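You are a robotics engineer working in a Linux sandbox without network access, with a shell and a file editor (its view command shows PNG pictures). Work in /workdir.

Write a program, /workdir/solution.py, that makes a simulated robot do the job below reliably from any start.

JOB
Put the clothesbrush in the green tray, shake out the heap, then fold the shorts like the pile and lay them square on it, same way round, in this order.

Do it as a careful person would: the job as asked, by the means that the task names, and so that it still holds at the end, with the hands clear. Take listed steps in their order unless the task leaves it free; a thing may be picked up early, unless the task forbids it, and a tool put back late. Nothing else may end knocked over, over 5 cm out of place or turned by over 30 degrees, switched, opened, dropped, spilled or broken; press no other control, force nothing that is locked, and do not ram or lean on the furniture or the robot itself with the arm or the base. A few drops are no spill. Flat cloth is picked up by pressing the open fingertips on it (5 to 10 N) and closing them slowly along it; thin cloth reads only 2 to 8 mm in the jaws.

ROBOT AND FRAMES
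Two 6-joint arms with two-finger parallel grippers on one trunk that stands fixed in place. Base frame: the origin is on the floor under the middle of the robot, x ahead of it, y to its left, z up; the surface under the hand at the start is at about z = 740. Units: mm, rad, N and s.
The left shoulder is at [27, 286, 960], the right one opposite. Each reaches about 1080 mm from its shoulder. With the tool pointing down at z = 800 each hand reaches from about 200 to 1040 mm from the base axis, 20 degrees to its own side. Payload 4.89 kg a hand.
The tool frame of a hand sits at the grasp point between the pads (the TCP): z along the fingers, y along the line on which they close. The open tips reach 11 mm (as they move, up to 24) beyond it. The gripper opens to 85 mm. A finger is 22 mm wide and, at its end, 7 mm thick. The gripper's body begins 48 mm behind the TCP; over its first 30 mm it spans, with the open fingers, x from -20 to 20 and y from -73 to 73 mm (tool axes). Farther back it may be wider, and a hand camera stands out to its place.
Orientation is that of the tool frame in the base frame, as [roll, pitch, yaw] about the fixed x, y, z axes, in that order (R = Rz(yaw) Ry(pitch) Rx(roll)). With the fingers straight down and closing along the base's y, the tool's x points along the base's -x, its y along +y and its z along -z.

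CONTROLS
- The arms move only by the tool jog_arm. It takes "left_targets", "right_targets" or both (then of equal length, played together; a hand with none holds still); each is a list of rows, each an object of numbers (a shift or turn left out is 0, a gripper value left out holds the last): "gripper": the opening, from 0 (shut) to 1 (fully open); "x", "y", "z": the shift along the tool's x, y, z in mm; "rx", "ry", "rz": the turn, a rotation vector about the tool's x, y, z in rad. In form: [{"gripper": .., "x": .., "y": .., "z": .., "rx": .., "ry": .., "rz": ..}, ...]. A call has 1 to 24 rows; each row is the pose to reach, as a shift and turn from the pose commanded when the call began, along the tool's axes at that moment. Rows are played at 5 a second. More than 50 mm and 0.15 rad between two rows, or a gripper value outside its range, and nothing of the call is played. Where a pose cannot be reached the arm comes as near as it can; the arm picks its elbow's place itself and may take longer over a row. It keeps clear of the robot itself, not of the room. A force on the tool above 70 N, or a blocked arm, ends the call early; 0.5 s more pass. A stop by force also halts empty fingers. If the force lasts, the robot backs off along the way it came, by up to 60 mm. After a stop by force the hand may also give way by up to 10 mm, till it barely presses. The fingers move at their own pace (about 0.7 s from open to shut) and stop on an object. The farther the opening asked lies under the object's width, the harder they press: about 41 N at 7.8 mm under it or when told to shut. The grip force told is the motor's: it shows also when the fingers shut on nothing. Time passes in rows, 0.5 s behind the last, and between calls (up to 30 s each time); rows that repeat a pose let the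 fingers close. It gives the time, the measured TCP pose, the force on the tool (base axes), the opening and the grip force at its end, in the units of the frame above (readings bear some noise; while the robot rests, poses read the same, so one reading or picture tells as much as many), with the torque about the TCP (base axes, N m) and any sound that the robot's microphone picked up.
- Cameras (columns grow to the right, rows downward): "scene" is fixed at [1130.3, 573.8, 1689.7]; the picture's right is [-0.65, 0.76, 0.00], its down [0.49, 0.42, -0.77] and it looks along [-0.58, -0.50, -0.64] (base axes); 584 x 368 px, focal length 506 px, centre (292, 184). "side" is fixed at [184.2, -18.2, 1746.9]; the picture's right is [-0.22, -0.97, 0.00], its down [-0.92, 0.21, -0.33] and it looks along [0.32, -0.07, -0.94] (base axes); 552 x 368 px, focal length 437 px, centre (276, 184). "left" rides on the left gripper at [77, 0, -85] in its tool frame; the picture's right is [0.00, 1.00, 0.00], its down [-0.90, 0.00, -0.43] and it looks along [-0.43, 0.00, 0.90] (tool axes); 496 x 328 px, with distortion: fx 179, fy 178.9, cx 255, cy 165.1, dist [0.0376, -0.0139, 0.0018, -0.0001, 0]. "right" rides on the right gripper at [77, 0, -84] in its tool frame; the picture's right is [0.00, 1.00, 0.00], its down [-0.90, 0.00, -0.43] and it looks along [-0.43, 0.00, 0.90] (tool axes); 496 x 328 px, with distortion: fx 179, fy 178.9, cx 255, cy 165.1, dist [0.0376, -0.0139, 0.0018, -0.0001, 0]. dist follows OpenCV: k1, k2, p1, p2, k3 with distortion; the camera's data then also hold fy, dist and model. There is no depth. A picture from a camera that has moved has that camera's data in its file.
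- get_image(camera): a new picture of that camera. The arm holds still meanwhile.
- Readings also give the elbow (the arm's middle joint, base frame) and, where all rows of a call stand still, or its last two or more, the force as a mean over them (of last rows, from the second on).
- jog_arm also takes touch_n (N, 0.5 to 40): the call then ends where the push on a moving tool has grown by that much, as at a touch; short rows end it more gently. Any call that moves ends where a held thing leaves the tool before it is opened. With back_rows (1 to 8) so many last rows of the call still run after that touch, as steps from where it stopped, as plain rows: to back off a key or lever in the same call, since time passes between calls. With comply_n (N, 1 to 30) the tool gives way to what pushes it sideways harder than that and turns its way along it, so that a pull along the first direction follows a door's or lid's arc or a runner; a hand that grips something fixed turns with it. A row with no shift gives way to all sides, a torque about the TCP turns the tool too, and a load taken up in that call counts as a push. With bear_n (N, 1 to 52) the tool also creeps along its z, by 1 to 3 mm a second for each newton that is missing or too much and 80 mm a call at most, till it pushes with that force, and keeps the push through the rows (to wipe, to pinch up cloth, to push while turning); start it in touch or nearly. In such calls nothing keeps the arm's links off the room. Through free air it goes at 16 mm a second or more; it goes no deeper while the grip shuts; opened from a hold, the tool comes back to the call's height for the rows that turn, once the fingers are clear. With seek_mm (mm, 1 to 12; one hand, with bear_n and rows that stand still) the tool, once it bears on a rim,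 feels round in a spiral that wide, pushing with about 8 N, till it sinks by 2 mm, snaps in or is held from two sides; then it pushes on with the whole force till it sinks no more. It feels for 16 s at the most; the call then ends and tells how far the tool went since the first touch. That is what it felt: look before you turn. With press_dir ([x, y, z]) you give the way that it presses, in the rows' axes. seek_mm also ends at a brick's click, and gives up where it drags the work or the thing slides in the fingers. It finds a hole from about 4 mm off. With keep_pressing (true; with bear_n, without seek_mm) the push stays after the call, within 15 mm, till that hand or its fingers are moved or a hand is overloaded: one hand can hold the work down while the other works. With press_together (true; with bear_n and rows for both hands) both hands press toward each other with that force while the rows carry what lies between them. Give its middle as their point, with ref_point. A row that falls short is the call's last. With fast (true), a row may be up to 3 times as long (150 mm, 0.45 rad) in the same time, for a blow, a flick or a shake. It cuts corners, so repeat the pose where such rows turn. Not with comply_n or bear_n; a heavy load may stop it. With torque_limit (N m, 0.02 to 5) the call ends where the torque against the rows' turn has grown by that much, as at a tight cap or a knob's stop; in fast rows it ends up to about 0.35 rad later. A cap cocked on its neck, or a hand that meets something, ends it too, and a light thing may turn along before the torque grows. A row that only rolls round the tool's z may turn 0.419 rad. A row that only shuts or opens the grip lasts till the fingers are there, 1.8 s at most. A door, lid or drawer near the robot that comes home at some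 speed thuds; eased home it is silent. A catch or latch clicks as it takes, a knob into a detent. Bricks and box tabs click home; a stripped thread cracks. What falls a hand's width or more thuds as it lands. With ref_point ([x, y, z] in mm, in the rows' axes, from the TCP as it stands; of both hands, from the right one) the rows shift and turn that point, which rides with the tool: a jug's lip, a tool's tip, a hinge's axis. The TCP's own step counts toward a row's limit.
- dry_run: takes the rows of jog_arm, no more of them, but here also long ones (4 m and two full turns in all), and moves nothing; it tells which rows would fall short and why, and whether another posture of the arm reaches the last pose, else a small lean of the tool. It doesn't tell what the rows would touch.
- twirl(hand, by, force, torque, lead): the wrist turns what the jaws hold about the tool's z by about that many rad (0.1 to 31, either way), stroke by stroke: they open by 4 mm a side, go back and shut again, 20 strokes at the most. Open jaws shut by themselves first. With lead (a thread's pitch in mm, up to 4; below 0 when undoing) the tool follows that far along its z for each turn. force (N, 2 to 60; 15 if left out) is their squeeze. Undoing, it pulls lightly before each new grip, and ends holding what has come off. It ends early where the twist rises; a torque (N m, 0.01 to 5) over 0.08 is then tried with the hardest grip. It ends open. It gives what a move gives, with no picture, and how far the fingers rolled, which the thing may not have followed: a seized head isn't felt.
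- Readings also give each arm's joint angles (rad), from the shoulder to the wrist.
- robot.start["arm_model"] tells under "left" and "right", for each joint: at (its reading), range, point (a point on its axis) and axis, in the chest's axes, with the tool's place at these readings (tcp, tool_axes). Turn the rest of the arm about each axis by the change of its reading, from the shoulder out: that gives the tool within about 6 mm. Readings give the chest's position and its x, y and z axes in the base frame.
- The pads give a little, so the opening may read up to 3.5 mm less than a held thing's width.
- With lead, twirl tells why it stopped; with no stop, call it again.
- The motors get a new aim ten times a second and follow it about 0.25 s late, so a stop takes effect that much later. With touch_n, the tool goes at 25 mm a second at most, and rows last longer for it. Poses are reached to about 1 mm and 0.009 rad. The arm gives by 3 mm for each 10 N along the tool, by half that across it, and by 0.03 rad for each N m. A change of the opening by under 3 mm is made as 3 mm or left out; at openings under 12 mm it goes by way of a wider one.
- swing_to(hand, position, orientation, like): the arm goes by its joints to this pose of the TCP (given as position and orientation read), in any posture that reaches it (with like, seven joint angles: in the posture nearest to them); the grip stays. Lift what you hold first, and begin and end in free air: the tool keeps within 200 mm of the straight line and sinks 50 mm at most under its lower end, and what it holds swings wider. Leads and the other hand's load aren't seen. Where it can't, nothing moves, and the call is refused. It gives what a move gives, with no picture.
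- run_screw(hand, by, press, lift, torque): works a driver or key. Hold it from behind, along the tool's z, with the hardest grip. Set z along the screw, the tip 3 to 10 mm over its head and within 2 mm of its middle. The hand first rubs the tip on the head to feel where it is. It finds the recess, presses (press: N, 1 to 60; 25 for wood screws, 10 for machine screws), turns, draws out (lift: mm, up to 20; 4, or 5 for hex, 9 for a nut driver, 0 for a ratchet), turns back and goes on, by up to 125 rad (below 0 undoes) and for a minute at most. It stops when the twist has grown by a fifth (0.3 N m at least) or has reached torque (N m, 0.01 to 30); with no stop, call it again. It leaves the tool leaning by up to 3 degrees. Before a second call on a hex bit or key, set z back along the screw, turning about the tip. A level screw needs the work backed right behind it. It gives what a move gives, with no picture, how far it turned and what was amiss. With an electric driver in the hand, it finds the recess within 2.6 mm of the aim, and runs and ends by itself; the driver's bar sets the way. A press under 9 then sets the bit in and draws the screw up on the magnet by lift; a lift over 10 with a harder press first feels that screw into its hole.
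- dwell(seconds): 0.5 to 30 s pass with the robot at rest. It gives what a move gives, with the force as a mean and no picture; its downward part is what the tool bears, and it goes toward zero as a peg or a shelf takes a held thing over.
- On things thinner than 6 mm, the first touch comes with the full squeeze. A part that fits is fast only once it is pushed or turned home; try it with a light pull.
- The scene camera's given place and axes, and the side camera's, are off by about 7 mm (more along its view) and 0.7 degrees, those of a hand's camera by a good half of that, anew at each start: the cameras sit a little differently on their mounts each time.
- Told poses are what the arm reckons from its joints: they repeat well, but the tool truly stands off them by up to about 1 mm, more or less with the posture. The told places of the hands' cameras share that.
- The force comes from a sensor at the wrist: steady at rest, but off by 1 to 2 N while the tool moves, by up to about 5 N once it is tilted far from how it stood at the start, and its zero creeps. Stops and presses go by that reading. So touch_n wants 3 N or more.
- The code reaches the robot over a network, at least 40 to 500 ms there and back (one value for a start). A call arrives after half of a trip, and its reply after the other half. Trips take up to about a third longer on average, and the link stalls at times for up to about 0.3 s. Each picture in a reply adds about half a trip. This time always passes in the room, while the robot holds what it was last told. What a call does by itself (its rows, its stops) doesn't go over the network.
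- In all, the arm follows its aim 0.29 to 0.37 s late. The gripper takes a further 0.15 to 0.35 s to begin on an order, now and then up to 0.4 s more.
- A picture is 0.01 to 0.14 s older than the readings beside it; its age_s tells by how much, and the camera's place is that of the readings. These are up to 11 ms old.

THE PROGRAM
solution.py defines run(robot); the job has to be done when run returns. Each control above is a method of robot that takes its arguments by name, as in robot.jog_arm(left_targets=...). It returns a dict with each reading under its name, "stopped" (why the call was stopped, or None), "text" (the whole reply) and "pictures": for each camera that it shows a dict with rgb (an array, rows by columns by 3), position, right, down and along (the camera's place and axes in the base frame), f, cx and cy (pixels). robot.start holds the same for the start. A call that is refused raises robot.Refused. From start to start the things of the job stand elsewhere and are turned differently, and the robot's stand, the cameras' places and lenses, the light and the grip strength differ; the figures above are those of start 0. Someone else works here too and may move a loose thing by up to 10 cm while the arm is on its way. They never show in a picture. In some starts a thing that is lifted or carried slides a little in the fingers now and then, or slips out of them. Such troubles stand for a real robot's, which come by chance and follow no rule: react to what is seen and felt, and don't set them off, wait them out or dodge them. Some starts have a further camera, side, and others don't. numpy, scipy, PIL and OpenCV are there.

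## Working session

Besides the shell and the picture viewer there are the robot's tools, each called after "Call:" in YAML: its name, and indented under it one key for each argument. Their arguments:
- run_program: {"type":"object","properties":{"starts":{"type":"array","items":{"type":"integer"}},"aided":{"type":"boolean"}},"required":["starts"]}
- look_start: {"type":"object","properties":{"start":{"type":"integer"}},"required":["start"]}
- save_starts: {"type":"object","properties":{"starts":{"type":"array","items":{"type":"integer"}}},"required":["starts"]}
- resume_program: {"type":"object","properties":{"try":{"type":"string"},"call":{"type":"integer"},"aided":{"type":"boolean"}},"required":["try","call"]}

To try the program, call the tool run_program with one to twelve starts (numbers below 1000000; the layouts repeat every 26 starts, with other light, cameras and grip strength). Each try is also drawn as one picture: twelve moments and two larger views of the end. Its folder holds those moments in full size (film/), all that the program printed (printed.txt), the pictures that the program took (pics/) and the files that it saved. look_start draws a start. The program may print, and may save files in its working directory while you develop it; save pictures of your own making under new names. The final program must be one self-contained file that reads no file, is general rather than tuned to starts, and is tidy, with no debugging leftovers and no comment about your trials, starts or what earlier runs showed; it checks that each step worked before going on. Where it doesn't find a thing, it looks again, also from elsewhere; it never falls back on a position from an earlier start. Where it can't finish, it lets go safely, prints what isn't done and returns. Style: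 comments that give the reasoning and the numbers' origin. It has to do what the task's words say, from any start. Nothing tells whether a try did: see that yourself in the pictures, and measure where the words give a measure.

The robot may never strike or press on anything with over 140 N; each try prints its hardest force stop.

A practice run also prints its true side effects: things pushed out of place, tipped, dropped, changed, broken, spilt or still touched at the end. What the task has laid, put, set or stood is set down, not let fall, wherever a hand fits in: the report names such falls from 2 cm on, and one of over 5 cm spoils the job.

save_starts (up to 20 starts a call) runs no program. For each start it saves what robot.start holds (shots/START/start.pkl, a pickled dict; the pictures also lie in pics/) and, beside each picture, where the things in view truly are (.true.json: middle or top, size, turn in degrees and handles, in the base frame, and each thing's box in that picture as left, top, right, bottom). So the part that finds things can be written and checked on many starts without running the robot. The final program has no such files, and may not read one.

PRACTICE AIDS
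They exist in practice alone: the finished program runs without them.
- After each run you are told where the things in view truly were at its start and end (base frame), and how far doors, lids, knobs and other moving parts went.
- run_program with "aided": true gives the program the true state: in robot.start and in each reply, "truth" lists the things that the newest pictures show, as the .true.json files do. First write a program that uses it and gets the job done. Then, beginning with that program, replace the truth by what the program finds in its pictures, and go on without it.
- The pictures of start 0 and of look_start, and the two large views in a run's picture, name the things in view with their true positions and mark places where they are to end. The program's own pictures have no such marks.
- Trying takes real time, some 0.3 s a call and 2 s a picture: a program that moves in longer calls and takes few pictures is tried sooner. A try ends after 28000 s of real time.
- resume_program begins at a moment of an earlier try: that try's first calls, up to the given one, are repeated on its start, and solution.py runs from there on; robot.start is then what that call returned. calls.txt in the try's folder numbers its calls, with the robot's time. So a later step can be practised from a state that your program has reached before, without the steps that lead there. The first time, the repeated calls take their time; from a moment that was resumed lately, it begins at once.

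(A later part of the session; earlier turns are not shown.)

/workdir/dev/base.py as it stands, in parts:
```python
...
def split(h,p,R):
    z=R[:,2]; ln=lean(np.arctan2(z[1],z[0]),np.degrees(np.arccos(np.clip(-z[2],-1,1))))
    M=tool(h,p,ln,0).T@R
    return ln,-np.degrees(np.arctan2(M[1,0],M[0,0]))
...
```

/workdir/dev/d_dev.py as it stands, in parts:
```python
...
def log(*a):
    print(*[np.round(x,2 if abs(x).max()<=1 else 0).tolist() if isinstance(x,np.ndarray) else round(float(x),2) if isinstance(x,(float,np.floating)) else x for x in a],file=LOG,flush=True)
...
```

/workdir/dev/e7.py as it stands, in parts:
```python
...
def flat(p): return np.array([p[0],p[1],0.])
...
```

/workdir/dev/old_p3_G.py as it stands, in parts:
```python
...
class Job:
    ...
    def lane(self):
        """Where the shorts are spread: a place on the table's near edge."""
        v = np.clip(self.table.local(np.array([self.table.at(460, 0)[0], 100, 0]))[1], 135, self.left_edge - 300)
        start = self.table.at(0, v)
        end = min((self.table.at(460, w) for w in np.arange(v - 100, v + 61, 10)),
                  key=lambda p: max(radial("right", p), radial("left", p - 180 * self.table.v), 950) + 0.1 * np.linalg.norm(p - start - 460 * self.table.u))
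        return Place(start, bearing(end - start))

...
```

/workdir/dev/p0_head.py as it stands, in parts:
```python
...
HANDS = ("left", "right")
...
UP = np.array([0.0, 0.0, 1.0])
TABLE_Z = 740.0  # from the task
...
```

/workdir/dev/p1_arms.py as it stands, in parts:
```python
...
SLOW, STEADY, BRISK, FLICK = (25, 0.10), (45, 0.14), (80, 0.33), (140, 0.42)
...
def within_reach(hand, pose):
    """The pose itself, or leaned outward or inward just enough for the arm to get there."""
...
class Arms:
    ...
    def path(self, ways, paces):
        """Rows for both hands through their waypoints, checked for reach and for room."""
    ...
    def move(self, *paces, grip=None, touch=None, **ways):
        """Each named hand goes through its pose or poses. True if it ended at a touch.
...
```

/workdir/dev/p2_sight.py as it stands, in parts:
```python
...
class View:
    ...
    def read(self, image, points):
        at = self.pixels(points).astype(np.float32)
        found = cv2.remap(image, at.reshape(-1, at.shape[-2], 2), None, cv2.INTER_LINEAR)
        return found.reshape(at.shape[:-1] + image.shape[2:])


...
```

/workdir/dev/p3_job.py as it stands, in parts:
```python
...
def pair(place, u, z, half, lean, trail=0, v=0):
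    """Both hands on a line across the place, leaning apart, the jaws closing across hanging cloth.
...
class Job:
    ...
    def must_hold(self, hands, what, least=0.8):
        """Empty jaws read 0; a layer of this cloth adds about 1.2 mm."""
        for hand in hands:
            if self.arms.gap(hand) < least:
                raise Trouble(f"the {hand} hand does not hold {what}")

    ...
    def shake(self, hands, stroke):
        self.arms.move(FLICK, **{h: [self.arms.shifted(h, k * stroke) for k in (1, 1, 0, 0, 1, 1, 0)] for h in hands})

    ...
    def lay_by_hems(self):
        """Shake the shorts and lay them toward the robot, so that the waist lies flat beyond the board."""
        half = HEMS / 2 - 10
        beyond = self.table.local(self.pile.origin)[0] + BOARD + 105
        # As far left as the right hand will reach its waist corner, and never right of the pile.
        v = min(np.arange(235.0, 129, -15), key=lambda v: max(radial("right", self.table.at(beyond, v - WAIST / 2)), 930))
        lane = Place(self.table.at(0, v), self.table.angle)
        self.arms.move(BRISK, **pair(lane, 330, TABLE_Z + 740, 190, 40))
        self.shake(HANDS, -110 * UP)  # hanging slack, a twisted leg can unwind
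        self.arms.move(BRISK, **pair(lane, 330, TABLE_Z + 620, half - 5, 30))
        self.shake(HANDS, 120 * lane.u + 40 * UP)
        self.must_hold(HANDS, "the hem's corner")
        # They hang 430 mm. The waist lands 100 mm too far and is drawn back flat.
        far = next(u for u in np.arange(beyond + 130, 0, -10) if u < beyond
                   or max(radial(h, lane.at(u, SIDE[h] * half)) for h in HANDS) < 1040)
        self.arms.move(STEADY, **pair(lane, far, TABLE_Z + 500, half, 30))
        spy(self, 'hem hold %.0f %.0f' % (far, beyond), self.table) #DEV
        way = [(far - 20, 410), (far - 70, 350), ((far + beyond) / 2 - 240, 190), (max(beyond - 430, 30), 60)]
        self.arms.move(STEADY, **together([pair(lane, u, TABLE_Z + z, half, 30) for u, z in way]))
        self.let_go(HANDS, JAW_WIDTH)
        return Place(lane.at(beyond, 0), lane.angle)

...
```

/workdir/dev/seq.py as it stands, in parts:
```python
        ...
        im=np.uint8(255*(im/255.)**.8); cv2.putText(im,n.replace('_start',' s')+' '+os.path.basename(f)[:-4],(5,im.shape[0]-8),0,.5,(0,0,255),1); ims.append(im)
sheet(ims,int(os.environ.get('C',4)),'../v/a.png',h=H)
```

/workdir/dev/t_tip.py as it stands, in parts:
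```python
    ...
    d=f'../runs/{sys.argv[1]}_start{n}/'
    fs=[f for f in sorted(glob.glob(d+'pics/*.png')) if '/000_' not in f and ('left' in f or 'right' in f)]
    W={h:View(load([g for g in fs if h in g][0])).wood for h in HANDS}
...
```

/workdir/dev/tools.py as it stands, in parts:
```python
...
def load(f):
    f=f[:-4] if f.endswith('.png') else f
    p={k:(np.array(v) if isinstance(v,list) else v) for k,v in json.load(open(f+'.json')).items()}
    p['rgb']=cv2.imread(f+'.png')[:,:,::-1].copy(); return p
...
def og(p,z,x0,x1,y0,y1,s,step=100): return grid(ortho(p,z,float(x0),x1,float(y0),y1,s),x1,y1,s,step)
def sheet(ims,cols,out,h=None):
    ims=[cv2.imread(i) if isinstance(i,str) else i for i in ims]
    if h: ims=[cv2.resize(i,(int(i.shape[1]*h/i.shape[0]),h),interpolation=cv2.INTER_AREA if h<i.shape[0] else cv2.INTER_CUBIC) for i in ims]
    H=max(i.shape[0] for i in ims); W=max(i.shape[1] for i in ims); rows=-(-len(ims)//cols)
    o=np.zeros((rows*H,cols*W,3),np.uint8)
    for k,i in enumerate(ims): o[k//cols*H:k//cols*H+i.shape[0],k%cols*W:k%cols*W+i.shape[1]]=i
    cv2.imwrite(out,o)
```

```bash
        half = self.arms.span() / 2 - 8
        say(self, 'stretched %.0f' % half) #DEV
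        self.shake(HANDS, 120 * edge.u + 40 * UP)
        spy(self, 'waist hold', self.table) #DEV
        back = self.behind_edge(edge, half)
        self.arms.move(BRISK, BRISK, BRISK, STEADY, **together(
            [pair(edge, -80, TABLE_Z + 570, half, 25, 20), pair(edge, -80, TABLE_Z + 350, half, 25, 28),
             pair(edge, -back, TABLE_Z + 130, half, 25, 35), pair(lane, near + 20, TABLE_Z + 100, half, 25, 30),
             pair(lane, -110, TABLE_Z + 90, half, 25), pair(lane, -25, TABLE_Z + 40, half, 25)]))
        log('hands mid', self.table.local((self.arms.position("left") + self.arms.position("right")) / 2), 'slant', lane.angle - self.table.angle) #DEV
        self.let_go(HANDS, 50)
        return lane

    # ---- folding

    def leg_gap(self, view, waist):
        """The middle and width of the bare gap between the legs, as near the hems as the jaws span it."""
        v = np.arange(-110.0, 111, 2)
        for length in np.arange(LENGTH - 45, LENGTH - 100, -10):
            points = waist.at(-length + np.arange(-12.0, 13, 6)[:, None], v[None], TABLE_Z + 4)
            labels, count = ndimage.label(shows([view], "cloth", points)[0].min(0) < 0.5)
            runs = [v[labels == k] for k in range(1, count + 1) if k not in labels[[0, -1]]]
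            log('  gap', length, [(r.mean(), np.ptp(r) + 2) for r in runs]) #DEV
            for run in runs:
                middle = waist.at(-length, run.mean(), TABLE_Z)
                if 25 < np.ptp(run) < JAW_WIDTH - 10 and abs(run.mean()) < 50 and self.on_table(middle, 15):
                    return middle, np.ptp(run) + 2
        raise Trouble("the legs do not lie side by side")

    def take_centre_line(self, lane):
        """The left hand pinches the inner edges of both legs together, the right one the waist's middle."""
        _, waist, view = self.find_waist(lane)
        between, width = self.leg_gap(view, waist)
        middle = waist.at(-BITE, 0, TABLE_Z)
        line = bearing(between - middle)
        log('between', self.table.local(between), width, 'off board', self.off_board(between), 'A', self.table.local(middle)) #DEV
        rot = grip_turn("left", between, [line])
        # One stroke draws the legs together; only a second one has cloth enough under it to grip.
        self.pinch({"left": (between, rot)}, JAW_WIDTH, shut=JAW_WIDTH - width)
        with suppress(Slipped):
            self.arms.grip(["left"], self.arms.gap("left") + 4)
        with suppress(Slipped):
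            self.arms.move(STEADY, left=self.arms.shifted("left", 22 * UP))
        self.arms.grip(["left"], 56)
        self.arms.move(STEADY, left=pose_from("left", between + 30 * UP, rot))
        self.close_along("left", 56, 0)
        self.must_hold(["left"], "both legs", 2.5)
        self.pinch({"right": (middle, grip_turn("right", middle, line + 180 + np.r_[0, -10, -20]))}, 76)
        self.must_hold(["right"], "front and back of the waist", 4.3)

    def swing_round(self, half, middle, z, angle):
        """Lift a line that is held right hand far, left hand near, and turn it to lie across the robot's front."""
        right, left = self.arms.position("right"), self.arms.position("left")
        here, first = (right + left) / 2, angle + wrap(bearing(left - right) - 90 - angle)
        last = pair(Place(middle, angle), 0, z, half, LEAN)
        steps = [{h: self.arms.shifted(h, 110 * UP) for h in HANDS}]
        for k in (0.25, 0.5, 0.75, 1):
            place = Place(here + (middle - here) * k, first + (angle - first) * k)
            height = np.interp(k, [0, 0.5], [here[2] + 110, z])
            steps.append({h: np.r_[place.at(0, SIDE[h] * half, height), (1 - k) * steps[0][h][3:] + k * last[h][3:]]
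                          for h in HANDS})
        self.arms.move(STEADY, **steps[0])
        say(self, 'lifted') #DEV
        self.arms.move(STEADY, **together(steps[1:]))
        self.must_hold(HANDS, "the fold")

    def fold_lengthwise(self):
        """Lifted by the centre line the halves fall together; they are laid down over the table's edge.

        Gives the place where the crosswise fold is to meet the centre line, u toward the hems.
        """
        half = self.tighten() / 2 * 2
        v = min(np.arange(BOARD + 90, BOARD + 50, -5), key=lambda v: max(radial("right", self.table.at(310, v)), 945))
        lane = Place(self.table.at(0, v - (LENGTH - HEM_LAYER) + BITE + half), self.table.angle)
        self.swing_round(half, lane.at(170, 0), TABLE_Z + 400, lane.angle)
        spy(self, 'ridge hold', self.table) #DEV
        way = [(-70, 380, 15), (-min(70, self.behind_edge(lane, half)), 140, 35), (30, 115, 35), (220, 95, 40), (315, 58, 40)]
        steps = [pair(lane, u, TABLE_Z + z, half, LEAN, trail) for u, z, trail in way]
        steps[-1]["left"][2] -= 20  # the hems lie on the table,
        steps[-1]["right"][2] += 14  # the waist on the pile
        self.arms.move(BRISK, BRISK, STEADY, **together(steps))
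        say(self, 'laid half') #DEV
        self.must_hold(HANDS, "the fold")
        self.let_go(HANDS, 36)
        return Place(self.table.at(330, v), lane.angle + 90)

    def find_crease(self, near):
        """Check the half-folded shorts; both ends of the line where they are to be folded across."""
        view = self.look_at("left", near.at(20, 160, TABLE_Z), 450)
        u, v = near.local(cloth_patch([view], near.at(60, 150), 350, TABLE_Z + 6, self.off_pile)).T
        hems = np.array([u[abs(v - at) < 4].max(initial=-99) for at in range(50, 271, 20)])
        crease = np.median(hems) - HEM_LAYER
        sides = np.array([(v[abs(u - crease - at) < 10].min(initial=999), v[abs(u - crease - at) < 10].max(initial=-999))
                          for at in (0, 60, 120, 170)])
        log('half', hems, 'crease', crease, 'sides', sides); truth(self, place=near) #DEV
        if abs(crease) > 45 or np.ptp(hems) > 45 or abs(np.ptp(sides, axis=1) - 272).max() > 35:
            raise Trouble("the halves do not lie on each other")
        return near.at(crease, sides[0, 0] + EDGE, TABLE_Z + 3), near.at(crease, sides[0, 1] - EDGE, TABLE_Z + 3)

    def stack(self, far, near):
        """Lifted by the crease the shorts fold themselves; drawn over the pile, the longer waist end lies on top."""
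        line = bearing(near - far)
        self.pinch({"right": (far, grip_turn("right", far, [line + 180], lean=10)),
                    "left": (near, grip_turn("left", near, [line], lean=10))}, 60)
        self.must_hold(HANDS, "all layers", 4.5)
        half = self.tighten()
        v = PILE[:, 1].min() + EDGE + half
        self.swing_round(half, self.pile.at(-60, v), PILE_Z + 340, self.pile.angle)
        spy(self, 'crease hold', self.pile) #DEV
        # The ends land 60 mm short and are drawn on; the crease ends 12 mm beyond the fingers.
        way = [(-200, 320, 0), (-200, 200, 20), (-120, 150, 28), (0, 90, 40), (100, 40, 40), (PILE[:, 0].max() - 12, 28, 40)]
        self.stacked = True
        self.arms.move(STEADY, **together([pair(self.pile, u, PILE_Z + z, half, LEAN, trail, v) for u, z, trail in way]))
        say(self, 'laid on pile') #DEV
        self.must_hold(HANDS, "the fold")
        self.let_go(HANDS, 36)

    def check_stack(self):
        view = self.look_at("right", level(self.pile.origin, PILE_Z), 400)
        over, rough = judge_stack(view, self.pile)
        log('STACK over', over, 'rough', rough); truth(self, place=self.pile); self.robot.get_image(camera='scene') #DEV

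    def fold_shorts(self, attempt):
        self.pick_up_heap(attempt)
        self.take_hem_corners()
        lane = self.lay_by_hems()
        for last in (False, False, True):
            corners, waist, _ = self.find_waist(lane)
            try:
                lane = self.spread(corners, waist)
                self.take_centre_line(lane)
                break
            except Trouble as trouble:
                log('TROUBLE inner', trouble) #DEV
                if last:
                    raise
                self.put_down()
        self.stack(*self.find_crease(self.fold_lengthwise()))
        self.check_stack()

    def keep_trying(self, step, attempts):
        """Run a step until its checks pass. Gives the last trouble, or None."""
        for attempt in range(attempts):
            try:
                step(attempt)
                return None
            except Trouble as trouble:
                why = str(trouble)
                say(self, 'TROUBLE ' + why) #DEV
                self.put_down()
        return why


def run(robot):
    job = Job(robot)
    start_dev(job) #DEV
    return script(job) #DEV
EOF
sed -i 's|half = self.tighten() / 2 \* 2|half = self.tighten()|' p3_job.py
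python3 - <<'EOF'
import re
s=open('p3_job.py').read()
s=s.replace('''EDGE = 18.0  # a 22 mm''','''LEAN = 8  # hands that hold a fold lean apart by this much, or their wrists would meet
EDGE = 18.0  # a 22 mm''')
open('p3_job.py','w').write(s)
s=open('p1_arms.py').read()
s=s.replace('''
    def parked(self, hand):
        """Beside the table's near edge, out of the other hand's way and of its view."""
        return np.r_[380, 470 * SIDE[hand], 1180, 0, 0, 0]
''','')
s=s.replace('''class Arms:''','''def parked(hand):
    """High over the table's near edge, out of the other hand's way and of its view."""
    return np.r_[380, 470 * SIDE[hand], 1180, 0, 0, 0]


class Arms:''')
s=s.replace('''    def body(self, hand):''','''    def span(self):
        return np.linalg.norm(self.position("left") - self.position("right"))

    def body(self, hand):''')
open('p1_arms.py','w').write(s)
s=open('p2_sight.py').read()
s=re.sub(r'HALF = .*\n','',s)
s=s.replace('''BRUSH_TOP_Z = TABLE_Z + 41, TABLE_Z + 22, TABLE_Z + 34
''','''BRUSH_TOP_Z = TABLE_Z + 41, TABLE_Z + 22, TABLE_Z + 34
BRUSH_GRIP_Z = BRUSH_TOP_Z - 5  # the pads then cover its wooden back and the tips stay off the table
''')
s=s.replace('''        # Seen from the side the cloth''','''        self.maps["light"] = light.mean(2)
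        # Seen from the side the cloth''')
s+='''

def judge_stack(view, pile):
    """How far cloth sticks out over the pile's sides (near, right, far, left), and how rough its top is.

    Roughness is the steepest change of brightness over the top layer, 25 mm inside its edges,
    where a wrinkle or the edge of a layer that falls short would throw a shadow.
    """
    u, v = np.mgrid[-260:261:2.0, -260:261:2.0]
    local, points = np.stack([u, v], -1), pile.at(u, v, PILE_Z + 10)
    cloth = ndimage.binary_opening(shows([view], "cloth", points)[0] > 0.58, iterations=2)
    over = np.r_[PILE.min(0) - local[cloth].min(0), local[cloth].max(0) - PILE.max(0)]
    slope = ndimage.gaussian_gradient_magnitude(view.read(view.maps["light"], points), 1.5) / 2
    return over, 1000 * np.percentile(slope[inside(TOP_LAYER, local, -25)], 99)
'''
s=s.replace('''TRAY = np.array(''','''TOP_LAYER = np.array([(-100, -155), (135, -153), (135, 125), (-100, 40)], float)  # without the waistband
TRAY = np.array(''',1)
open('p2_sight.py','w').write(s)
EOF
cat > d_var.py <<'EOF'
def variants(k): return {}
def script(job):
    try:
        why = job.keep_trying(job.tidy_brush, 4)
        if why is None: why = job.keep_trying(job.fold_shorts, VAR.get('attempts', 2))
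        say(job, 'END %s' % why)
    except Exception:
        import traceback
        log(traceback.format_exc())
EOF
cat > build.sh <<'EOF'
#!/bin/bash
# dev build
cd /workdir/dev
(cat p0_head.py p1_arms.py p2_sight.py p3_job.py d_dev.py d_var.py; echo "def variant(r): return 0") > ../solution.py
python3 -m py_compile ../solution.py
EOF
cat > fake_eyes.py <<'EOF'
CUR={}
X0={0:(300,400),1:(300,500),2:(450,350),3:(300,450),4:(350,350),5:(400,400),6:(400,500),7:(450,550),8:(300,550),9:(450,500),10:(450,350),11:(350,450),12:(300,400),13:(400,400),14:(300,350),15:(400,550),16:(400,350),17:(450,500),19:(300,400),20:(450,400),21:(350,450),22:(350,400),23:(400,400),24:(300,350),25:(300,500)}
HALF = np.array([(0, 0), (275, 0), (475, 30), (475, 300), (275, 272), (200, 265), (100, 225), (45, 195), (0, 195)], float) - (275, 0)
Job.look=lambda s,h:None
def find(views,kind,outline,z,near,*a):
    T=CUR['r'].T; t=T.get({'cloth':'folded blue shorts','tray':'green tray','brush':'clothesbrush'}[kind],{'centre':[860,-300],'yaw':130})
    if kind=='brush' and a[0]==150: t=dict(T.get('green tray',{'centre':[860,-300],'yaw':130})); t['yaw']-=90
    return Place(t['centre'],t['yaw']-(0 if kind=='brush' else 90)),.8
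contrast=lambda *a:1
judge_stack=lambda *a:(np.zeros(4),0)
Job.leg_gap=lambda s,view,waist:(waist.at(-430,0,TABLE_Z),40+20*(CUR['n']%2))
Job.must_hold=lambda *a:None
def find_table(views,pile):
    if CUR['n']==18: return Place(pile.at(-180,0),42),520.
    x,y=X0[CUR['n']]; return Place([x,pile.origin[1]],0),y-pile.origin[1]
def cloth_patch(views,near,radius,z,allowed):
    import inspect; f=inspect.stack()[1]; job=f.frame.f_locals['self']; L=f.frame.f_locals
    def poly(place,o):
        g=place.at(*np.mgrid[-700:700:3,-700:700:3],z); return g[inside(np.array(o,float),place.local(g))]
    if f.function=='heap_tip': return poly(Place(job.strip(300),job.table.angle),[(-150,-100),(100,-100),(170,0),(100,100),(-150,100)])
    if f.function=='find_waist': return poly(L['near'],[(0,-195),(0,195),(-45,195),(-300,295),(-300,-295),(-45,-195)])
    return poly(L['near'],HALF)

def lowest_tip(views,place,depths,heights):
    if len(depths)>1: CUR['k']+=1
    rng=np.random.default_rng(CUR['n']*10+CUR['k']); k=CUR['k']-(len(depths)>1)
    return np.r_[HIGH[:2]+rng.uniform(-70,70,2),HIGH[2]-(rng.uniform(330,700) if k==0 else 710)]
_grip=Arms.grip
def grip(s,hands,w):
    _grip(s,hands,w)
    if w==25: s.now['right_finger_gap']=40
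Arms.grip=grip
def log(*a):
    if isinstance(a[0],str) and a[0].startswith('Traceback'): print([l.split(', in ')[1] for l in a[0].split('\n') if ', in ' in l][2:],a[0].split('\n')[-2])
    if isinstance(a[0],str) and a[0].startswith('TROUBLE'):
        import traceback; print('  ',a[:2],[l.split(', in ')[1] for l in traceback.format_exc().split('\n') if ', in ' in l][1:])
EOF
./build.sh; time python3 fake.py 2>&1 | cut -c1-330
```

```text
0 t=180 room=76 [array([ 725.,   -7., 1663.]), array([ 528.,   63., 1355.])] [] 
1 t=181 room=129 [array([ 725.,   -7., 1663.]), array([ 528.,   63., 1064.])] [] 
2 t=183 room=84 [array([546., 120., 879.]), array([695., -22., 891.])] [] 
3 t=182 room=91 [array([ 725.,   -7., 1663.]), array([ 528.,   63., 1336.])] [] 
4 t=181 room=75 [array([384.,  37., 876.]), array([814.,  26., 879.])] [] 
5 t=181 room=88 [array([ 725.,   -7., 1663.]), array([ 528.,   63., 1168.])] [] 
6 t=184 room=48 [array([477., 293., 768.]), array([712., 253., 760.])] [] 
   ('TROUBLE the right hand cannot reach [1058. -143. 1240.]', 't=76 wall=21') ['fold_shorts', 'lay_by_hems', 'move', 'path', 'within_reach']
   ('TROUBLE the right hand cannot reach [1058. -143. 1240.]', 't=145 wall=22') ['fold_shorts', 'lay_by_hems', 'move', 'path', 'within_reach']
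7 t=158 room=77 [array([ 725.,   -7., 1663.]), array([ 528.,   63., 1251.])] [] 
8 t=183 room=75 [array([ 725.,   -7., 1663.]), array([ 528.,   63., 1357.])] [] 
   ('TROUBLE the right hand cannot reach [1057. -182. 1240.]', 't=74 wall=26') ['fold_shorts', 'lay_by_hems', 'move', 'path', 'within_reach']
   ('TROUBLE the right hand cannot reach [1057. -182. 1240.]', 't=143 wall=27') ['fold_shorts', 'lay_by_hems', 'move', 'path', 'within_reach']
9 t=156 room=84 [array([ 725.,   -7., 1663.]), array([ 528.,   63., 1179.])] [] 
10 t=182 room=79 [array([ 725.,   -7., 1663.]), array([ 528.,   63., 1264.])] [] 
11 t=180 room=111 [array([ 725.,   -7., 1663.]), array([ 528.,   63., 1107.])] [] 
12 t=181 room=82 [array([ 725.,   -7., 1663.]), array([ 528.,   63., 1278.])] [] 
13 t=180 room=78 [array([ 725.,   -7., 1663.]), array([ 528.,   63., 1257.])] [] 
14 t=180 room=93 [array([334.,  49., 876.]), array([764.,  38., 879.])] [] 
15 t=183 room=49 [array([477., 298., 768.]), array([712., 258., 760.])] [] 
16 t=180 room=76 [array([ 725.,   -7., 1663.]), array([ 528.,   63., 1239.])] [] 
17 t=182 room=52 [array([527., 238., 845.]), array([762., 170., 844.])] [] 
   ('TROUBLE the right hand cannot reach [ 926.   68. 1400.]', 't=73 wall=60') ['fold_shorts', 'lay_by_hems', 'shake', 'move', 'path', 'within_reach']
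   ('TROUBLE the right hand cannot reach [ 926.   68. 1400.]', 't=140 wall=62') ['fold_shorts', 'lay_by_hems', 'shake', 'move', 'path', 'within_reach']
18 t=153 room=88 [array([ 725.,   -7., 1663.]), array([ 528.,   63., 1166.])] [] 
19 t=180 room=111 [array([334.,  96., 876.]), array([764.,  85., 879.])] [] 
   ('TROUBLE the right hand cannot reach [1051. -168. 1240.]', 't=74 wall=67') ['fold_shorts', 'lay_by_hems', 'move', 'path', 'within_reach']
   ('TROUBLE the right hand cannot reach [1051. -168. 1240.]', 't=143 wall=69') ['fold_shorts', 'lay_by_hems', 'move', 'path', 'within_reach']
20 t=156 room=73 [array([ 725.,   -7., 1663.]), array([ 528.,   63., 1359.])] [] 
21 t=181 room=77 [array([ 725.,   -7., 1663.]), array([ 528.,   63., 1217.])] [] 
22 t=181 room=112 [array([446., 182., 879.]), array([608.,  32., 891.])] [] 
23 t=182 room=106 [array([496., 193., 879.]), array([652.,  41., 890.])] [] 
24 t=180 room=83 [array([ 725.,   -7., 1663.]), array([ 528.,   63., 1282.])] [] 
25 t=182 room=86 [array([ 725.,   -7., 1663.]), array([ 528.,   63., 1342.])] [] 
real	1m27.942s
user	1m27.361s
sys	0m0.535s
```

```bash
cd /workdir/dev; python3 - <<'EOF'
s=open('p1_arms.py').read()
s=s.replace('''def parked(hand):''','''def reachable(poses):
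    try:
        for hand, pose in poses.items():
            within_reach(hand, pose)
    except Trouble:
        return False
    return True


def parked(hand):''')
open('p1_arms.py','w').write(s)
s=open('p3_job.py').read()
old=s[s.index("        self.arms.move(BRISK, **pair(lane, 330, TABLE_Z + 740"):s.index("        self.arms.move(STEADY, **pair(lane, far, TABLE_Z + 500")]
new='''        # They hang 430 mm. If the arms reach that far, the waist lands 100 mm beyond and is drawn back flat.
        far = next(u for u in np.arange(beyond + 130, 0, -10)
                   if u < 300 or reachable(pair(lane, u + 25, TABLE_Z + 500, half, 30)))
        self.arms.move(BRISK, **pair(lane, far - 240, TABLE_Z + 740, 190, 40))
        self.shake(HANDS, -110 * UP)  # hanging slack, a twisted leg can unwind
        self.arms.move(BRISK, **pair(lane, far - 240, TABLE_Z + 620, half - 5, 30))
        self.shake(HANDS, 120 * lane.u + 40 * UP)
        self.must_hold(HANDS, "the hem's corner")
'''
s=s.replace(old,new)
open('p3_job.py','w').write(s)
EOF
./build.sh; sed -i "s/^def log(\*a):/def log(*a):\n    if os.environ.get('V') and isinstance(a[0],str) and a[0].startswith(os.environ['V']): print('  ',a[0],a[1:3] if not a[0].startswith('hem') else '')/" fake_eyes.py; V='hem hold' python3 fake.py 7 9 18 20 17 6 15 2>&1 | cut -c1-330
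```

```text
   hem hold 558 478 
7 t=184 room=26 [array([527., 276., 768.]), array([763., 236., 760.])] [] 
   hem hold 577 477 
9 t=182 room=39 [array([527., 247., 768.]), array([762., 207., 760.])] [] 
   hem hold 450 460 
   ('TROUBLE the arms would meet near [447. 128. 946.] [566. -59. 972.]', 't=154 wall=7') ['fold_shorts', 'stack', 'pinch', 'move', 'path']
   hem hold 450 460 
   ('TROUBLE the arms would meet near [447. 128. 946.] [566. -59. 972.]', 't=290 wall=10') ['fold_shorts', 'stack', 'pinch', 'move', 'path']
18 t=293 room=17 [array([426.,  12., 766.]), array([795., 235., 769.])] [] 
   hem hold 571 471 
20 t=182 room=71 [array([537., 182., 862.]), array([728.,  73., 866.])] [] 
   hem hold 566 456 
17 t=182 room=52 [array([527., 238., 845.]), array([762., 170., 844.])] [] 
   hem hold 587 477 
6 t=184 room=48 [array([477., 293., 768.]), array([712., 253., 760.])] [] 
   hem hold 589 469 
15 t=182 room=49 [array([477., 298., 768.]), array([712., 258., 760.])] [] 
```

Call:
run_program:
  starts: [0,1,2,3,6,7,8,9,13,14,17,24]
  aided: true

```text
start 0: the program ran to its end; ended at 289 s after 138 calls; force stops 0; side effects: work shorts is still touched; picture: runs/026_start0/film.png
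truly, at the start (base frame, mm): clothesbrush middle [715.0, -83.0, 757.0], turned 73.0 degrees; brush tray top [411.0, -414.0, 744.0], turned 93.0 degrees; blue work shorts middle [562.0, 197.0, 773.0], its own corners (two of the hem, then the upper outer ends) [[514.0, 176.0, 742.0], [627.0, 167.0, 741.0], [616.0, 162.0, 769.0], [571.0, 134.0, 742.0]], the middle of its top edge [655.0, 209.0, 788.0], 21% lying open; folded blue shorts middle [481.0, -135.0, 773.0], turned 90.0 degrees; folded blue shorts middle [490.0, -133.0, 757.0], turned 88.0 degrees; plywood board middle [478.0, -140.0, 744.0], turned 89.0 degrees; green tray middle [411.0, -414.0, 751.0], turned 93.0 degrees
truly, at the end (base frame, mm): clothesbrush middle [406.0, -414.0, 761.0], turned 4.0 degrees; brush tray top [411.0, -414.0, 744.0], turned 93.0 degrees; blue work shorts middle [349.0, -486.0, 961.0], its own corners (two of the hem, then the upper outer ends) [[271.0, -522.0, 664.0], [353.0, -506.0, 1264.0], [432.0, -573.0, 949.0], [288.0, -493.0, 725.0]], the middle of its top edge [419.0, -469.0, 846.0], 11% lying open

start 1: the program ran to its end; ended at 276 s after 150 calls; force stops 0; side effects: none; picture: runs/026_start1/film.png
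truly, at the start (base frame, mm): clothesbrush middle [710.0, 10.0, 757.0], turned 92.0 degrees; brush tray top [436.0, -320.0, 744.0], turned 92.0 degrees; blue work shorts middle [574.0, 322.0, 773.0], its own corners (two of the hem, then the upper outer ends) [[622.0, 344.0, 742.0], [509.0, 352.0, 741.0], [520.0, 358.0, 769.0], [566.0, 385.0, 742.0]], the middle of its top edge [481.0, 311.0, 788.0], 21% lying open; folded blue shorts middle [496.0, -60.0, 773.0], turned 90.0 degrees; folded blue shorts middle [504.0, -60.0, 757.0], turned 87.0 degrees; plywood board middle [492.0, -66.0, 744.0], turned 88.0 degrees; green tray middle [436.0, -320.0, 751.0], turned 92.0 degrees
truly, at the end (base frame, mm): clothesbrush middle [436.0, -321.0, 761.0], turned 2.0 degrees; brush tray top [436.0, -320.0, 744.0], turned 92.0 degrees; blue work shorts middle [562.0, 201.0, 753.0], its own corners (two of the hem, then the upper outer ends) [[304.0, -26.0, 754.0], [384.0, 440.0, 765.0], [757.0, 313.0, 741.0], [764.0, 28.0, 749.0]], the middle of its top edge [805.0, 187.0, 767.0], 82% lying open

start 2: the program ran to its end; ended at 260 s after 135 calls; force stops 0; side effects: work shorts is still touched; picture: runs/026_start2/film.png
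truly, at the start (base frame, mm): clothesbrush middle [863.0, -130.0, 757.0], turned 89.0 degrees; brush tray top [617.0, -463.0, 744.0], turned 87.0 degrees; blue work shorts middle [712.0, 147.0, 773.0], its own corners (two of the hem, then the upper outer ends) [[664.0, 126.0, 742.0], [777.0, 117.0, 741.0], [766.0, 112.0, 769.0], [721.0, 84.0, 742.0]], the middle of its top edge [805.0, 159.0, 788.0], 21% lying open; folded blue shorts middle [641.0, -182.0, 773.0], turned 88.0 degrees; folded blue shorts middle [649.0, -184.0, 757.0], turned 85.0 degrees; green tray middle [617.0, -463.0, 751.0], turned 87.0 degrees; plywood board middle [637.0, -187.0, 744.0], turned 86.0 degrees
truly, at the end (base frame, mm): clothesbrush middle [614.0, -461.0, 761.0], turned -2.0 degrees; brush tray top [617.0, -463.0, 744.0], turned 87.0 degrees; blue work shorts middle [721.0, 76.0, 975.0], its own corners (two of the hem, then the upper outer ends) [[705.0, 120.0, 1339.0], [620.0, 58.0, 742.0], [812.0, 64.0, 741.0], [743.0, 106.0, 910.0]], the middle of its top edge [689.0, 163.0, 840.0], 12% lying open

start 3: the program ran to its end; ended at 202 s after 116 calls; force stops 0; side effects: none; picture: runs/026_start3/film.png
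truly, at the start (base frame, mm): clothesbrush middle [713.0, -106.0, 757.0], turned 91.0 degrees; brush tray top [412.0, -363.0, 744.0], turned 81.0 degrees; blue work shorts middle [562.0, 247.0, 773.0], its own corners (two of the hem, then the upper outer ends) [[514.0, 226.0, 742.0], [627.0, 217.0, 741.0], [616.0, 212.0, 769.0], [571.0, 184.0, 742.0]], the middle of its top edge [655.0, 259.0, 788.0], 21% lying open; folded blue shorts middle [490.0, -93.0, 773.0], turned 88.0 degrees; folded blue shorts middle [499.0, -94.0, 757.0], turned 86.0 degrees; plywood board middle [486.0, -98.0, 744.0], turned 87.0 degrees; green tray middle [412.0, -363.0, 751.0], turned 81.0 degrees
truly, at the end (base frame, mm): clothesbrush middle [410.0, -366.0, 761.0], turned -9.0 degrees; brush tray top [412.0, -363.0, 744.0], turned 81.0 degrees; blue work shorts middle [502.0, 157.0, 759.0], its own corners (two of the hem, then the upper outer ends) [[266.0, 394.0, 691.0], [325.0, -165.0, 757.0], [721.0, -23.0, 749.0], [657.0, 302.0, 741.0]], the middle of its top edge [717.0, 166.0, 742.0], 63% lying open

start 6: the program ran to its end; ended at 415 s after 201 calls; force stops 0; side effects: none; picture: runs/026_start6/film.png
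truly, at the start (base frame, mm): clothesbrush middle [814.0, -39.0, 757.0], turned 83.0 degrees; brush tray top [543.0, -305.0, 744.0], turned 78.0 degrees; blue work shorts middle [677.0, 309.0, 773.0], its own corners (two of the hem, then the upper outer ends) [[686.0, 361.0, 741.0], [570.0, 356.0, 741.0], [555.0, 248.0, 743.0], [704.0, 221.0, 743.0]], the middle of its top edge [599.0, 292.0, 741.0], 18% lying open; green tray middle [543.0, -305.0, 751.0], turned 78.0 degrees; folded blue shorts middle [597.0, -6.0, 773.0], turned 97.0 degrees; folded blue shorts middle [603.0, -8.0, 757.0], turned 94.0 degrees; plywood board middle [593.0, -11.0, 744.0], turned 96.0 degrees
truly, at the end (base frame, mm): clothesbrush middle [543.0, -304.0, 761.0], turned -12.0 degrees; brush tray top [543.0, -305.0, 744.0], turned 78.0 degrees; blue work shorts middle [596.0, -30.0, 791.0], its own corners (two of the hem, then the upper outer ends) [[544.0, 118.0, 783.0], [496.0, 95.0, 782.0], [444.0, 26.0, 806.0], [440.0, -10.0, 797.0]], the middle of its top edge [452.0, -156.0, 761.0], 30% lying open; folded blue shorts middle [587.0, -16.0, 773.0], turned 109.0 degrees; folded blue shorts middle [587.0, -19.0, 757.0], turned 100.0 degrees; plywood board middle [583.0, -16.0, 744.0], turned 98.0 degrees

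start 7: the program ran to its end; ended at 435 s after 187 calls; force stops 0; side effects: none; picture: runs/026_start7/film.png
truly, at the start (base frame, mm): clothesbrush middle [857.0, 26.0, 757.0], turned 89.0 degrees; brush tray top [609.0, -279.0, 744.0], turned 86.0 degrees; blue work shorts middle [709.0, 361.0, 773.0], its own corners (two of the hem, then the upper outer ends) [[700.0, 308.0, 741.0], [817.0, 313.0, 741.0], [831.0, 422.0, 743.0], [682.0, 449.0, 743.0]], the middle of its top edge [787.0, 377.0, 741.0], 18% lying open; folded blue shorts middle [648.0, 12.0, 773.0], turned 90.0 degrees; folded blue shorts middle [656.0, 13.0, 757.0], turned 87.0 degrees; plywood board middle [644.0, 6.0, 744.0], turned 89.0 degrees; green tray middle [609.0, -279.0, 751.0], turned 86.0 degrees
truly, at the end (base frame, mm): clothesbrush middle [611.0, -283.0, 761.0], turned -4.0 degrees; brush tray top [609.0, -279.0, 744.0], turned 86.0 degrees; blue work shorts middle [748.0, 127.0, 760.0], its own corners (two of the hem, then the upper outer ends) [[418.0, 6.0, 745.0], [608.0, 334.0, 752.0], [982.0, 145.0, 752.0], [855.0, -100.0, 746.0]], the middle of its top edge [947.0, 53.0, 742.0], 68% lying open

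start 8: the program ran to its end; ended at 340 s after 184 calls; force stops 0; side effects: none; picture: runs/026_start8/film.png
truly, at the start (base frame, mm): clothesbrush middle [716.0, 100.0, 757.0], turned 78.0 degrees; brush tray top [441.0, -223.0, 744.0], turned 74.0 degrees; blue work shorts middle [562.0, 348.0, 773.0], its own corners (two of the hem, then the upper outer ends) [[514.0, 326.0, 742.0], [627.0, 317.0, 741.0], [616.0, 312.0, 769.0], [570.0, 285.0, 742.0]], the middle of its top edge [655.0, 359.0, 788.0], 21% lying open; folded blue shorts middle [473.0, 55.0, 773.0], turned 91.0 degrees; folded blue shorts middle [481.0, 57.0, 757.0], turned 89.0 degrees; plywood board middle [469.0, 49.0, 744.0], turned 90.0 degrees; green tray middle [441.0, -223.0, 751.0], turned 74.0 degrees
truly, at the end (base frame, mm): clothesbrush middle [439.0, -219.0, 761.0], turned -16.0 degrees; brush tray top [441.0, -223.0, 744.0], turned 74.0 degrees; blue work shorts middle [655.0, 206.0, 757.0], its own corners (two of the hem, then the upper outer ends) [[371.0, 265.0, 755.0], [519.0, 60.0, 797.0], [657.0, 248.0, 761.0], [774.0, 456.0, 756.0]], the middle of its top edge [700.0, 332.0, 751.0], 51% lying open

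start 9: the program ran to its end; ended at 475 s after 240 calls; force stops 0; side effects: none; picture: runs/026_start9/film.png
truly, at the start (base frame, mm): clothesbrush middle [863.0, 7.0, 757.0], turned 87.0 degrees; brush tray top [633.0, -327.0, 744.0], turned 115.0 degrees; blue work shorts middle [697.0, 399.0, 740.0], its own corners (two of the hem, then the upper outer ends) [[892.0, 174.0, 742.0], [897.0, 188.0, 748.0], [450.0, 397.0, 752.0], [449.0, 393.0, 745.0]], the middle of its top edge [490.0, 537.0, 666.0], 49% lying open; green tray middle [633.0, -327.0, 751.0], turned 115.0 degrees; folded blue shorts middle [647.0, -42.0, 773.0], turned 91.0 degrees; folded blue shorts middle [655.0, -40.0, 757.0], turned 89.0 degrees; plywood board middle [643.0, -48.0, 744.0], turned 90.0 degrees
truly, at the end (base frame, mm): clothesbrush middle [636.0, -330.0, 761.0], turned 24.0 degrees; brush tray top [633.0, -327.0, 744.0], turned 115.0 degrees; blue work shorts middle [650.0, -62.0, 790.0], its own corners (two of the hem, then the upper outer ends) [[573.0, 91.0, 781.0], [541.0, 70.0, 778.0], [494.0, -6.0, 790.0], [513.0, -1.0, 794.0]], the middle of its top edge [501.0, -191.0, 788.0], 31% lying open; folded blue shorts middle [658.0, -38.0, 773.0], turned 97.0 degrees; folded blue shorts middle [657.0, -40.0, 757.0], turned 89.0 degrees; plywood board middle [644.0, -48.0, 744.0], turned 90.0 degrees

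start 13: the program ran to its end; ended at 239 s after 113 calls; force stops 0; side effects: none; picture: runs/026_start13/film.png
truly, at the start (base frame, mm): clothesbrush middle [813.0, -80.0, 757.0], turned 92.0 degrees; brush tray top [539.0, -405.0, 744.0], turned 99.0 degrees; blue work shorts middle [662.0, 197.0, 773.0], its own corners (two of the hem, then the upper outer ends) [[614.0, 176.0, 742.0], [727.0, 167.0, 741.0], [716.0, 162.0, 769.0], [671.0, 134.0, 742.0]], the middle of its top edge [755.0, 209.0, 788.0], 21% lying open; folded blue shorts middle [587.0, -140.0, 773.0], turned 91.0 degrees; folded blue shorts middle [595.0, -137.0, 757.0], turned 89.0 degrees; plywood board middle [583.0, -145.0, 744.0], turned 90.0 degrees; green tray middle [539.0, -405.0, 751.0], turned 99.0 degrees
truly, at the end (base frame, mm): clothesbrush middle [543.0, -406.0, 761.0], turned 8.0 degrees; brush tray top [539.0, -405.0, 744.0], turned 99.0 degrees; blue work shorts middle [594.0, -160.0, 791.0], its own corners (two of the hem, then the upper outer ends) [[497.0, -7.0, 788.0], [501.0, -26.0, 783.0], [467.0, -103.0, 806.0], [446.0, -95.0, 783.0]], the middle of its top edge [460.0, -274.0, 786.0], 30% lying open; folded blue shorts middle [587.0, -139.0, 773.0], turned 91.0 degrees; folded blue shorts middle [595.0, -137.0, 757.0], turned 89.0 degrees; plywood board middle [583.0, -145.0, 744.0], turned 90.0 degrees; green tray middle [539.0, -405.0, 751.0], turned 99.0 degrees

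start 14: the program ran to its end; ended at 218 s after 110 calls; force stops 0; side effects: none; picture: runs/026_start14/film.png
truly, at the start (base frame, mm): clothesbrush middle [712.0, -119.0, 757.0], turned 95.0 degrees; brush tray top [447.0, -485.0, 744.0], turned 76.0 degrees; blue work shorts middle [577.0, 159.0, 773.0], its own corners (two of the hem, then the upper outer ends) [[586.0, 211.0, 741.0], [469.0, 206.0, 741.0], [455.0, 98.0, 743.0], [604.0, 71.0, 743.0]], the middle of its top edge [499.0, 143.0, 741.0], 18% lying open; folded blue shorts middle [493.0, -197.0, 773.0], turned 87.0 degrees; folded blue shorts middle [502.0, -200.0, 757.0], turned 84.0 degrees; plywood board middle [489.0, -203.0, 744.0], turned 86.0 degrees; green tray middle [447.0, -485.0, 751.0], turned 76.0 degrees
truly, at the end (base frame, mm): clothesbrush middle [452.0, -485.0, 761.0], turned -15.0 degrees; brush tray top [447.0, -485.0, 744.0], turned 76.0 degrees; blue work shorts middle [491.0, -220.0, 791.0], its own corners (two of the hem, then the upper outer ends) [[428.0, -74.0, 782.0], [404.0, -62.0, 790.0], [350.0, -139.0, 789.0], [371.0, -146.0, 800.0]], the middle of its top edge [326.0, -326.0, 794.0], 31% lying open; folded blue shorts middle [493.0, -198.0, 773.0], turned 86.0 degrees; folded blue shorts middle [499.0, -202.0, 757.0], turned 84.0 degrees; plywood board middle [489.0, -202.0, 744.0], turned 86.0 degrees

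start 17: the program ran to its end; ended at 264 s after 114 calls; force stops 0; side effects: none; picture: runs/026_start17/film.png
truly, at the start (base frame, mm): clothesbrush middle [861.0, 15.0, 757.0], turned 68.0 degrees; brush tray top [629.0, -305.0, 744.0], turned 90.0 degrees; blue work shorts middle [712.0, 297.0, 773.0], its own corners (two of the hem, then the upper outer ends) [[664.0, 276.0, 742.0], [777.0, 267.0, 741.0], [766.0, 262.0, 769.0], [721.0, 234.0, 742.0]], the middle of its top edge [805.0, 309.0, 788.0], 21% lying open; folded blue shorts middle [626.0, -61.0, 773.0], turned 92.0 degrees; folded blue shorts middle [634.0, -59.0, 757.0], turned 90.0 degrees; plywood board middle [622.0, -66.0, 744.0], turned 91.0 degrees; green tray middle [629.0, -305.0, 751.0], turned 90.0 degrees
truly, at the end (base frame, mm): clothesbrush middle [629.0, -308.0, 761.0], turned 0.0 degrees; brush tray top [629.0, -305.0, 744.0], turned 90.0 degrees; blue work shorts middle [628.0, -87.0, 791.0], its own corners (two of the hem, then the upper outer ends) [[526.0, 58.0, 784.0], [557.0, 67.0, 784.0], [502.0, -25.0, 802.0], [483.0, -40.0, 791.0]], the middle of its top edge [486.0, -210.0, 785.0], 30% lying open; folded blue shorts middle [639.0, -55.0, 773.0], turned 96.0 degrees; folded blue shorts middle [631.0, -59.0, 757.0], turned 90.0 degrees; plywood board middle [623.0, -66.0, 744.0], turned 91.0 degrees; green tray middle [629.0, -305.0, 751.0], turned 90.0 degrees

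start 24: the program ran to its end; ended at 418 s after 185 calls; force stops 0; side effects: none; picture: runs/026_start24/film.png
truly, at the start (base frame, mm): clothesbrush middle [698.0, -114.0, 757.0], turned 90.0 degrees; brush tray top [422.0, -475.0, 744.0], turned 98.0 degrees; blue work shorts middle [544.0, 242.0, 741.0], its own corners (two of the hem, then the upper outer ends) [[745.0, 23.0, 742.0], [749.0, 34.0, 748.0], [298.0, 233.0, 751.0], [296.0, 228.0, 745.0]], the middle of its top edge [332.0, 390.0, 682.0], 50% lying open; folded blue shorts middle [490.0, -198.0, 773.0], turned 94.0 degrees; folded blue shorts middle [497.0, -198.0, 757.0], turned 91.0 degrees; plywood board middle [486.0, -204.0, 744.0], turned 93.0 degrees; green tray middle [422.0, -475.0, 751.0], turned 98.0 degrees
truly, at the end (base frame, mm): clothesbrush middle [419.0, -478.0, 761.0], turned 8.0 degrees; brush tray top [422.0, -475.0, 744.0], turned 98.0 degrees; blue work shorts middle [468.0, -7.0, 760.0], its own corners (two of the hem, then the upper outer ends) [[290.0, 74.0, 620.0], [373.0, 264.0, 756.0], [466.0, -184.0, 813.0], [452.0, -235.0, 797.0]], the middle of its top edge [615.0, -182.0, 793.0], 54% lying open; folded blue shorts middle [520.0, -191.0, 773.0], turned 101.0 degrees; plywood board middle [486.0, -204.0, 744.0], turned 93.0 degrees; folded blue shorts middle [505.0, -198.0, 757.0], turned 93.0 degrees
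```

```bash
cd /workdir/dev; cat > ev.sh <<'EOF'
#!/bin/bash
# ev.sh RUN : one line of events per start
for d in $(ls -d /workdir/runs/$1_start* | sort -t t -k3 -n); do echo -n "$(basename $d | sed 's/.*start//'): "; grep -E '^(TROUBLE|END|STACK|Traceback|hem hold|waist hold|ridge hold|crease hold|span)' $d/log.txt | sed -E -e 's/ wall=.*//' -e 's/\.0\b//g' -e 's/^span ([0-9]+).*/\1/' -e 's/hem hold.* t=/H/' -e 's/waist hold t=/W/' -e 's/ridge hold t=/R/' -e 's/crease hold t=/C/' -e 's/TROUBLE/!/' | tr '\n' ';' ; echo; done
EOF
chmod +x ev.sh; ./ev.sh 026
```

```text
0: 522;658;H120;W166;! inner the waist does not lie open;! the waist does not lie open t=183;503;668;H274;! the shorts are not in view t=286;END the shorts are not in view t=289;
1: 545;676;! stopped in row 7 (left hand): the held thing left the tool; the commanded pose is now the measured one t=101;550;665;H192;W223;! inner the right hand does not hold front and back of the waist;! the waist does not lie open t=274;END the waist does not lie open t=276;
2: 539;670;H111;! inner the left hand cannot reach [1167.  168.  850.];! the waist does not lie open t=128;543;618;636;H244;! the waist does not lie open t=257;END the waist does not lie open t=260;
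3: 527;656;H97;! the waist does not lie open t=108;582;694;H186;! the waist does not lie open t=199;END the waist does not lie open t=202;
6: 554;693;H101;W133;! inner the waist does not lie open;! the waist does not lie open t=150;601;671;H240;! inner the right hand does not hold the waist's corner;W317;R368;C404;STACK over [21, 19, -4, -16] rough 12.53;END None t=415;
7: 330;666;H124;W158;R232;! the halves do not lie on each other t=245;456;522;668;H372;W409;! inner the waist does not lie open;! the waist does not lie open t=431;END the waist does not lie open t=434;
8: 512;631;H112;! the waist does not lie open t=124;316;657;H245;W277;! inner the legs do not lie side by side;W320;! inner the waist does not lie open;! the waist does not lie open t=337;END the waist does not lie open t=340;
9: 450;533;539;541;689;H176;W208;! stopped in row 11 (right hand): the held thing left the tool; the commanded pose is now the measured one t=260;485;697;H345;W375;R428;C463;STACK over [1, -9, 0, -12] rough 9.04;END None t=474;
13: 541;664;H98;W136;R190;C227;STACK over [-3, -5, -6, -12] rough 9.25;END None t=238;
14: 560;678;H93;W123;R178;C207;STACK over [5, -1, -8, -12] rough 10.95;END None t=218;
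17: 549;657;H117;W151;R211;C250;STACK over [1, 1, 14, -4] rough 8.51;END None t=263;
24: 457;560;654;H144;W180;! inner stopped in row 20 (left hand): the held thing left the tool; the commanded pose is now the measured one;! the waist does not lie open t=205;569;659;H294;W328;R385;! the left hand does not hold all layers t=413;END the left hand does not hold all layers t=418;
```

```bash
cd /workdir/dev; cat > pick.py <<'EOF'
import sys,os,glob,re
from tools import *
# pick.py RUN starts which : pictures that follow scene pictures. which = letters of H,W,R,C ; shows scene (s) and/or next hand picture
run,starts,which=sys.argv[1:4]; show=os.environ.get('S','n'); H=int(os.environ.get('H',250)); ims=[]
for s in starts.split(','):
    s,_,only=s.partition(':')
    d=f'../runs/{run}_start{s}/'; fs=[f for f in sorted(glob.glob(d+'pics/*.png')) if '/000_' not in f]
    ev=[l[0].upper() for l in open(d+'log.txt') if re.match('hem hold|waist hold|ridge hold|crease hold|STACK',l)]
    sc=[i for i,f in enumerate(fs) if 'scene' in f]; n=0
    for e,i in zip(ev,sc):
        if e not in which: continue
        n+=1
        if only and str(n) not in only: continue
        nxt=[f for f in fs[i+1:] if 'scene' not in f and 'side' not in f][:1] if e!='S' else [fs[i-1]]
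        for f in ([fs[i]] if 's' in show else [])+(nxt if 'n' in show or 'o' in show else []):
            im=cv2.imread(f)
            if 'o' in show and 'scene' not in f:
                p=load(f); R=float(os.environ.get('R',330)); al=p['along']-.42*p['down']; c=p['position']+al*(745-p['position'][2])/al[2]
                im=og(p,float(os.environ.get('Z',750)),c[0]-R,c[0]+R,c[1]-R,c[1]+R,2*R/H)
            elif 'scene' not in f and 'c' in show: im=im[:230,70:430]
            im=np.uint8(255*(im/255.)**.8); cv2.putText(im,f's{s} {e}{n} '+os.path.basename(f)[:3],(5,im.shape[0]-8),0,.55,(0,0,255),2); ims.append(im)
sheet(ims,int(os.environ.get('C',5)),'../v/a.png',h=H)
EOF
S=nc C=5 H=250 python3 pick.py 026 0,1,2,3,6,7,8,9,13,14,17,24 H
```

```text
(no output)
```

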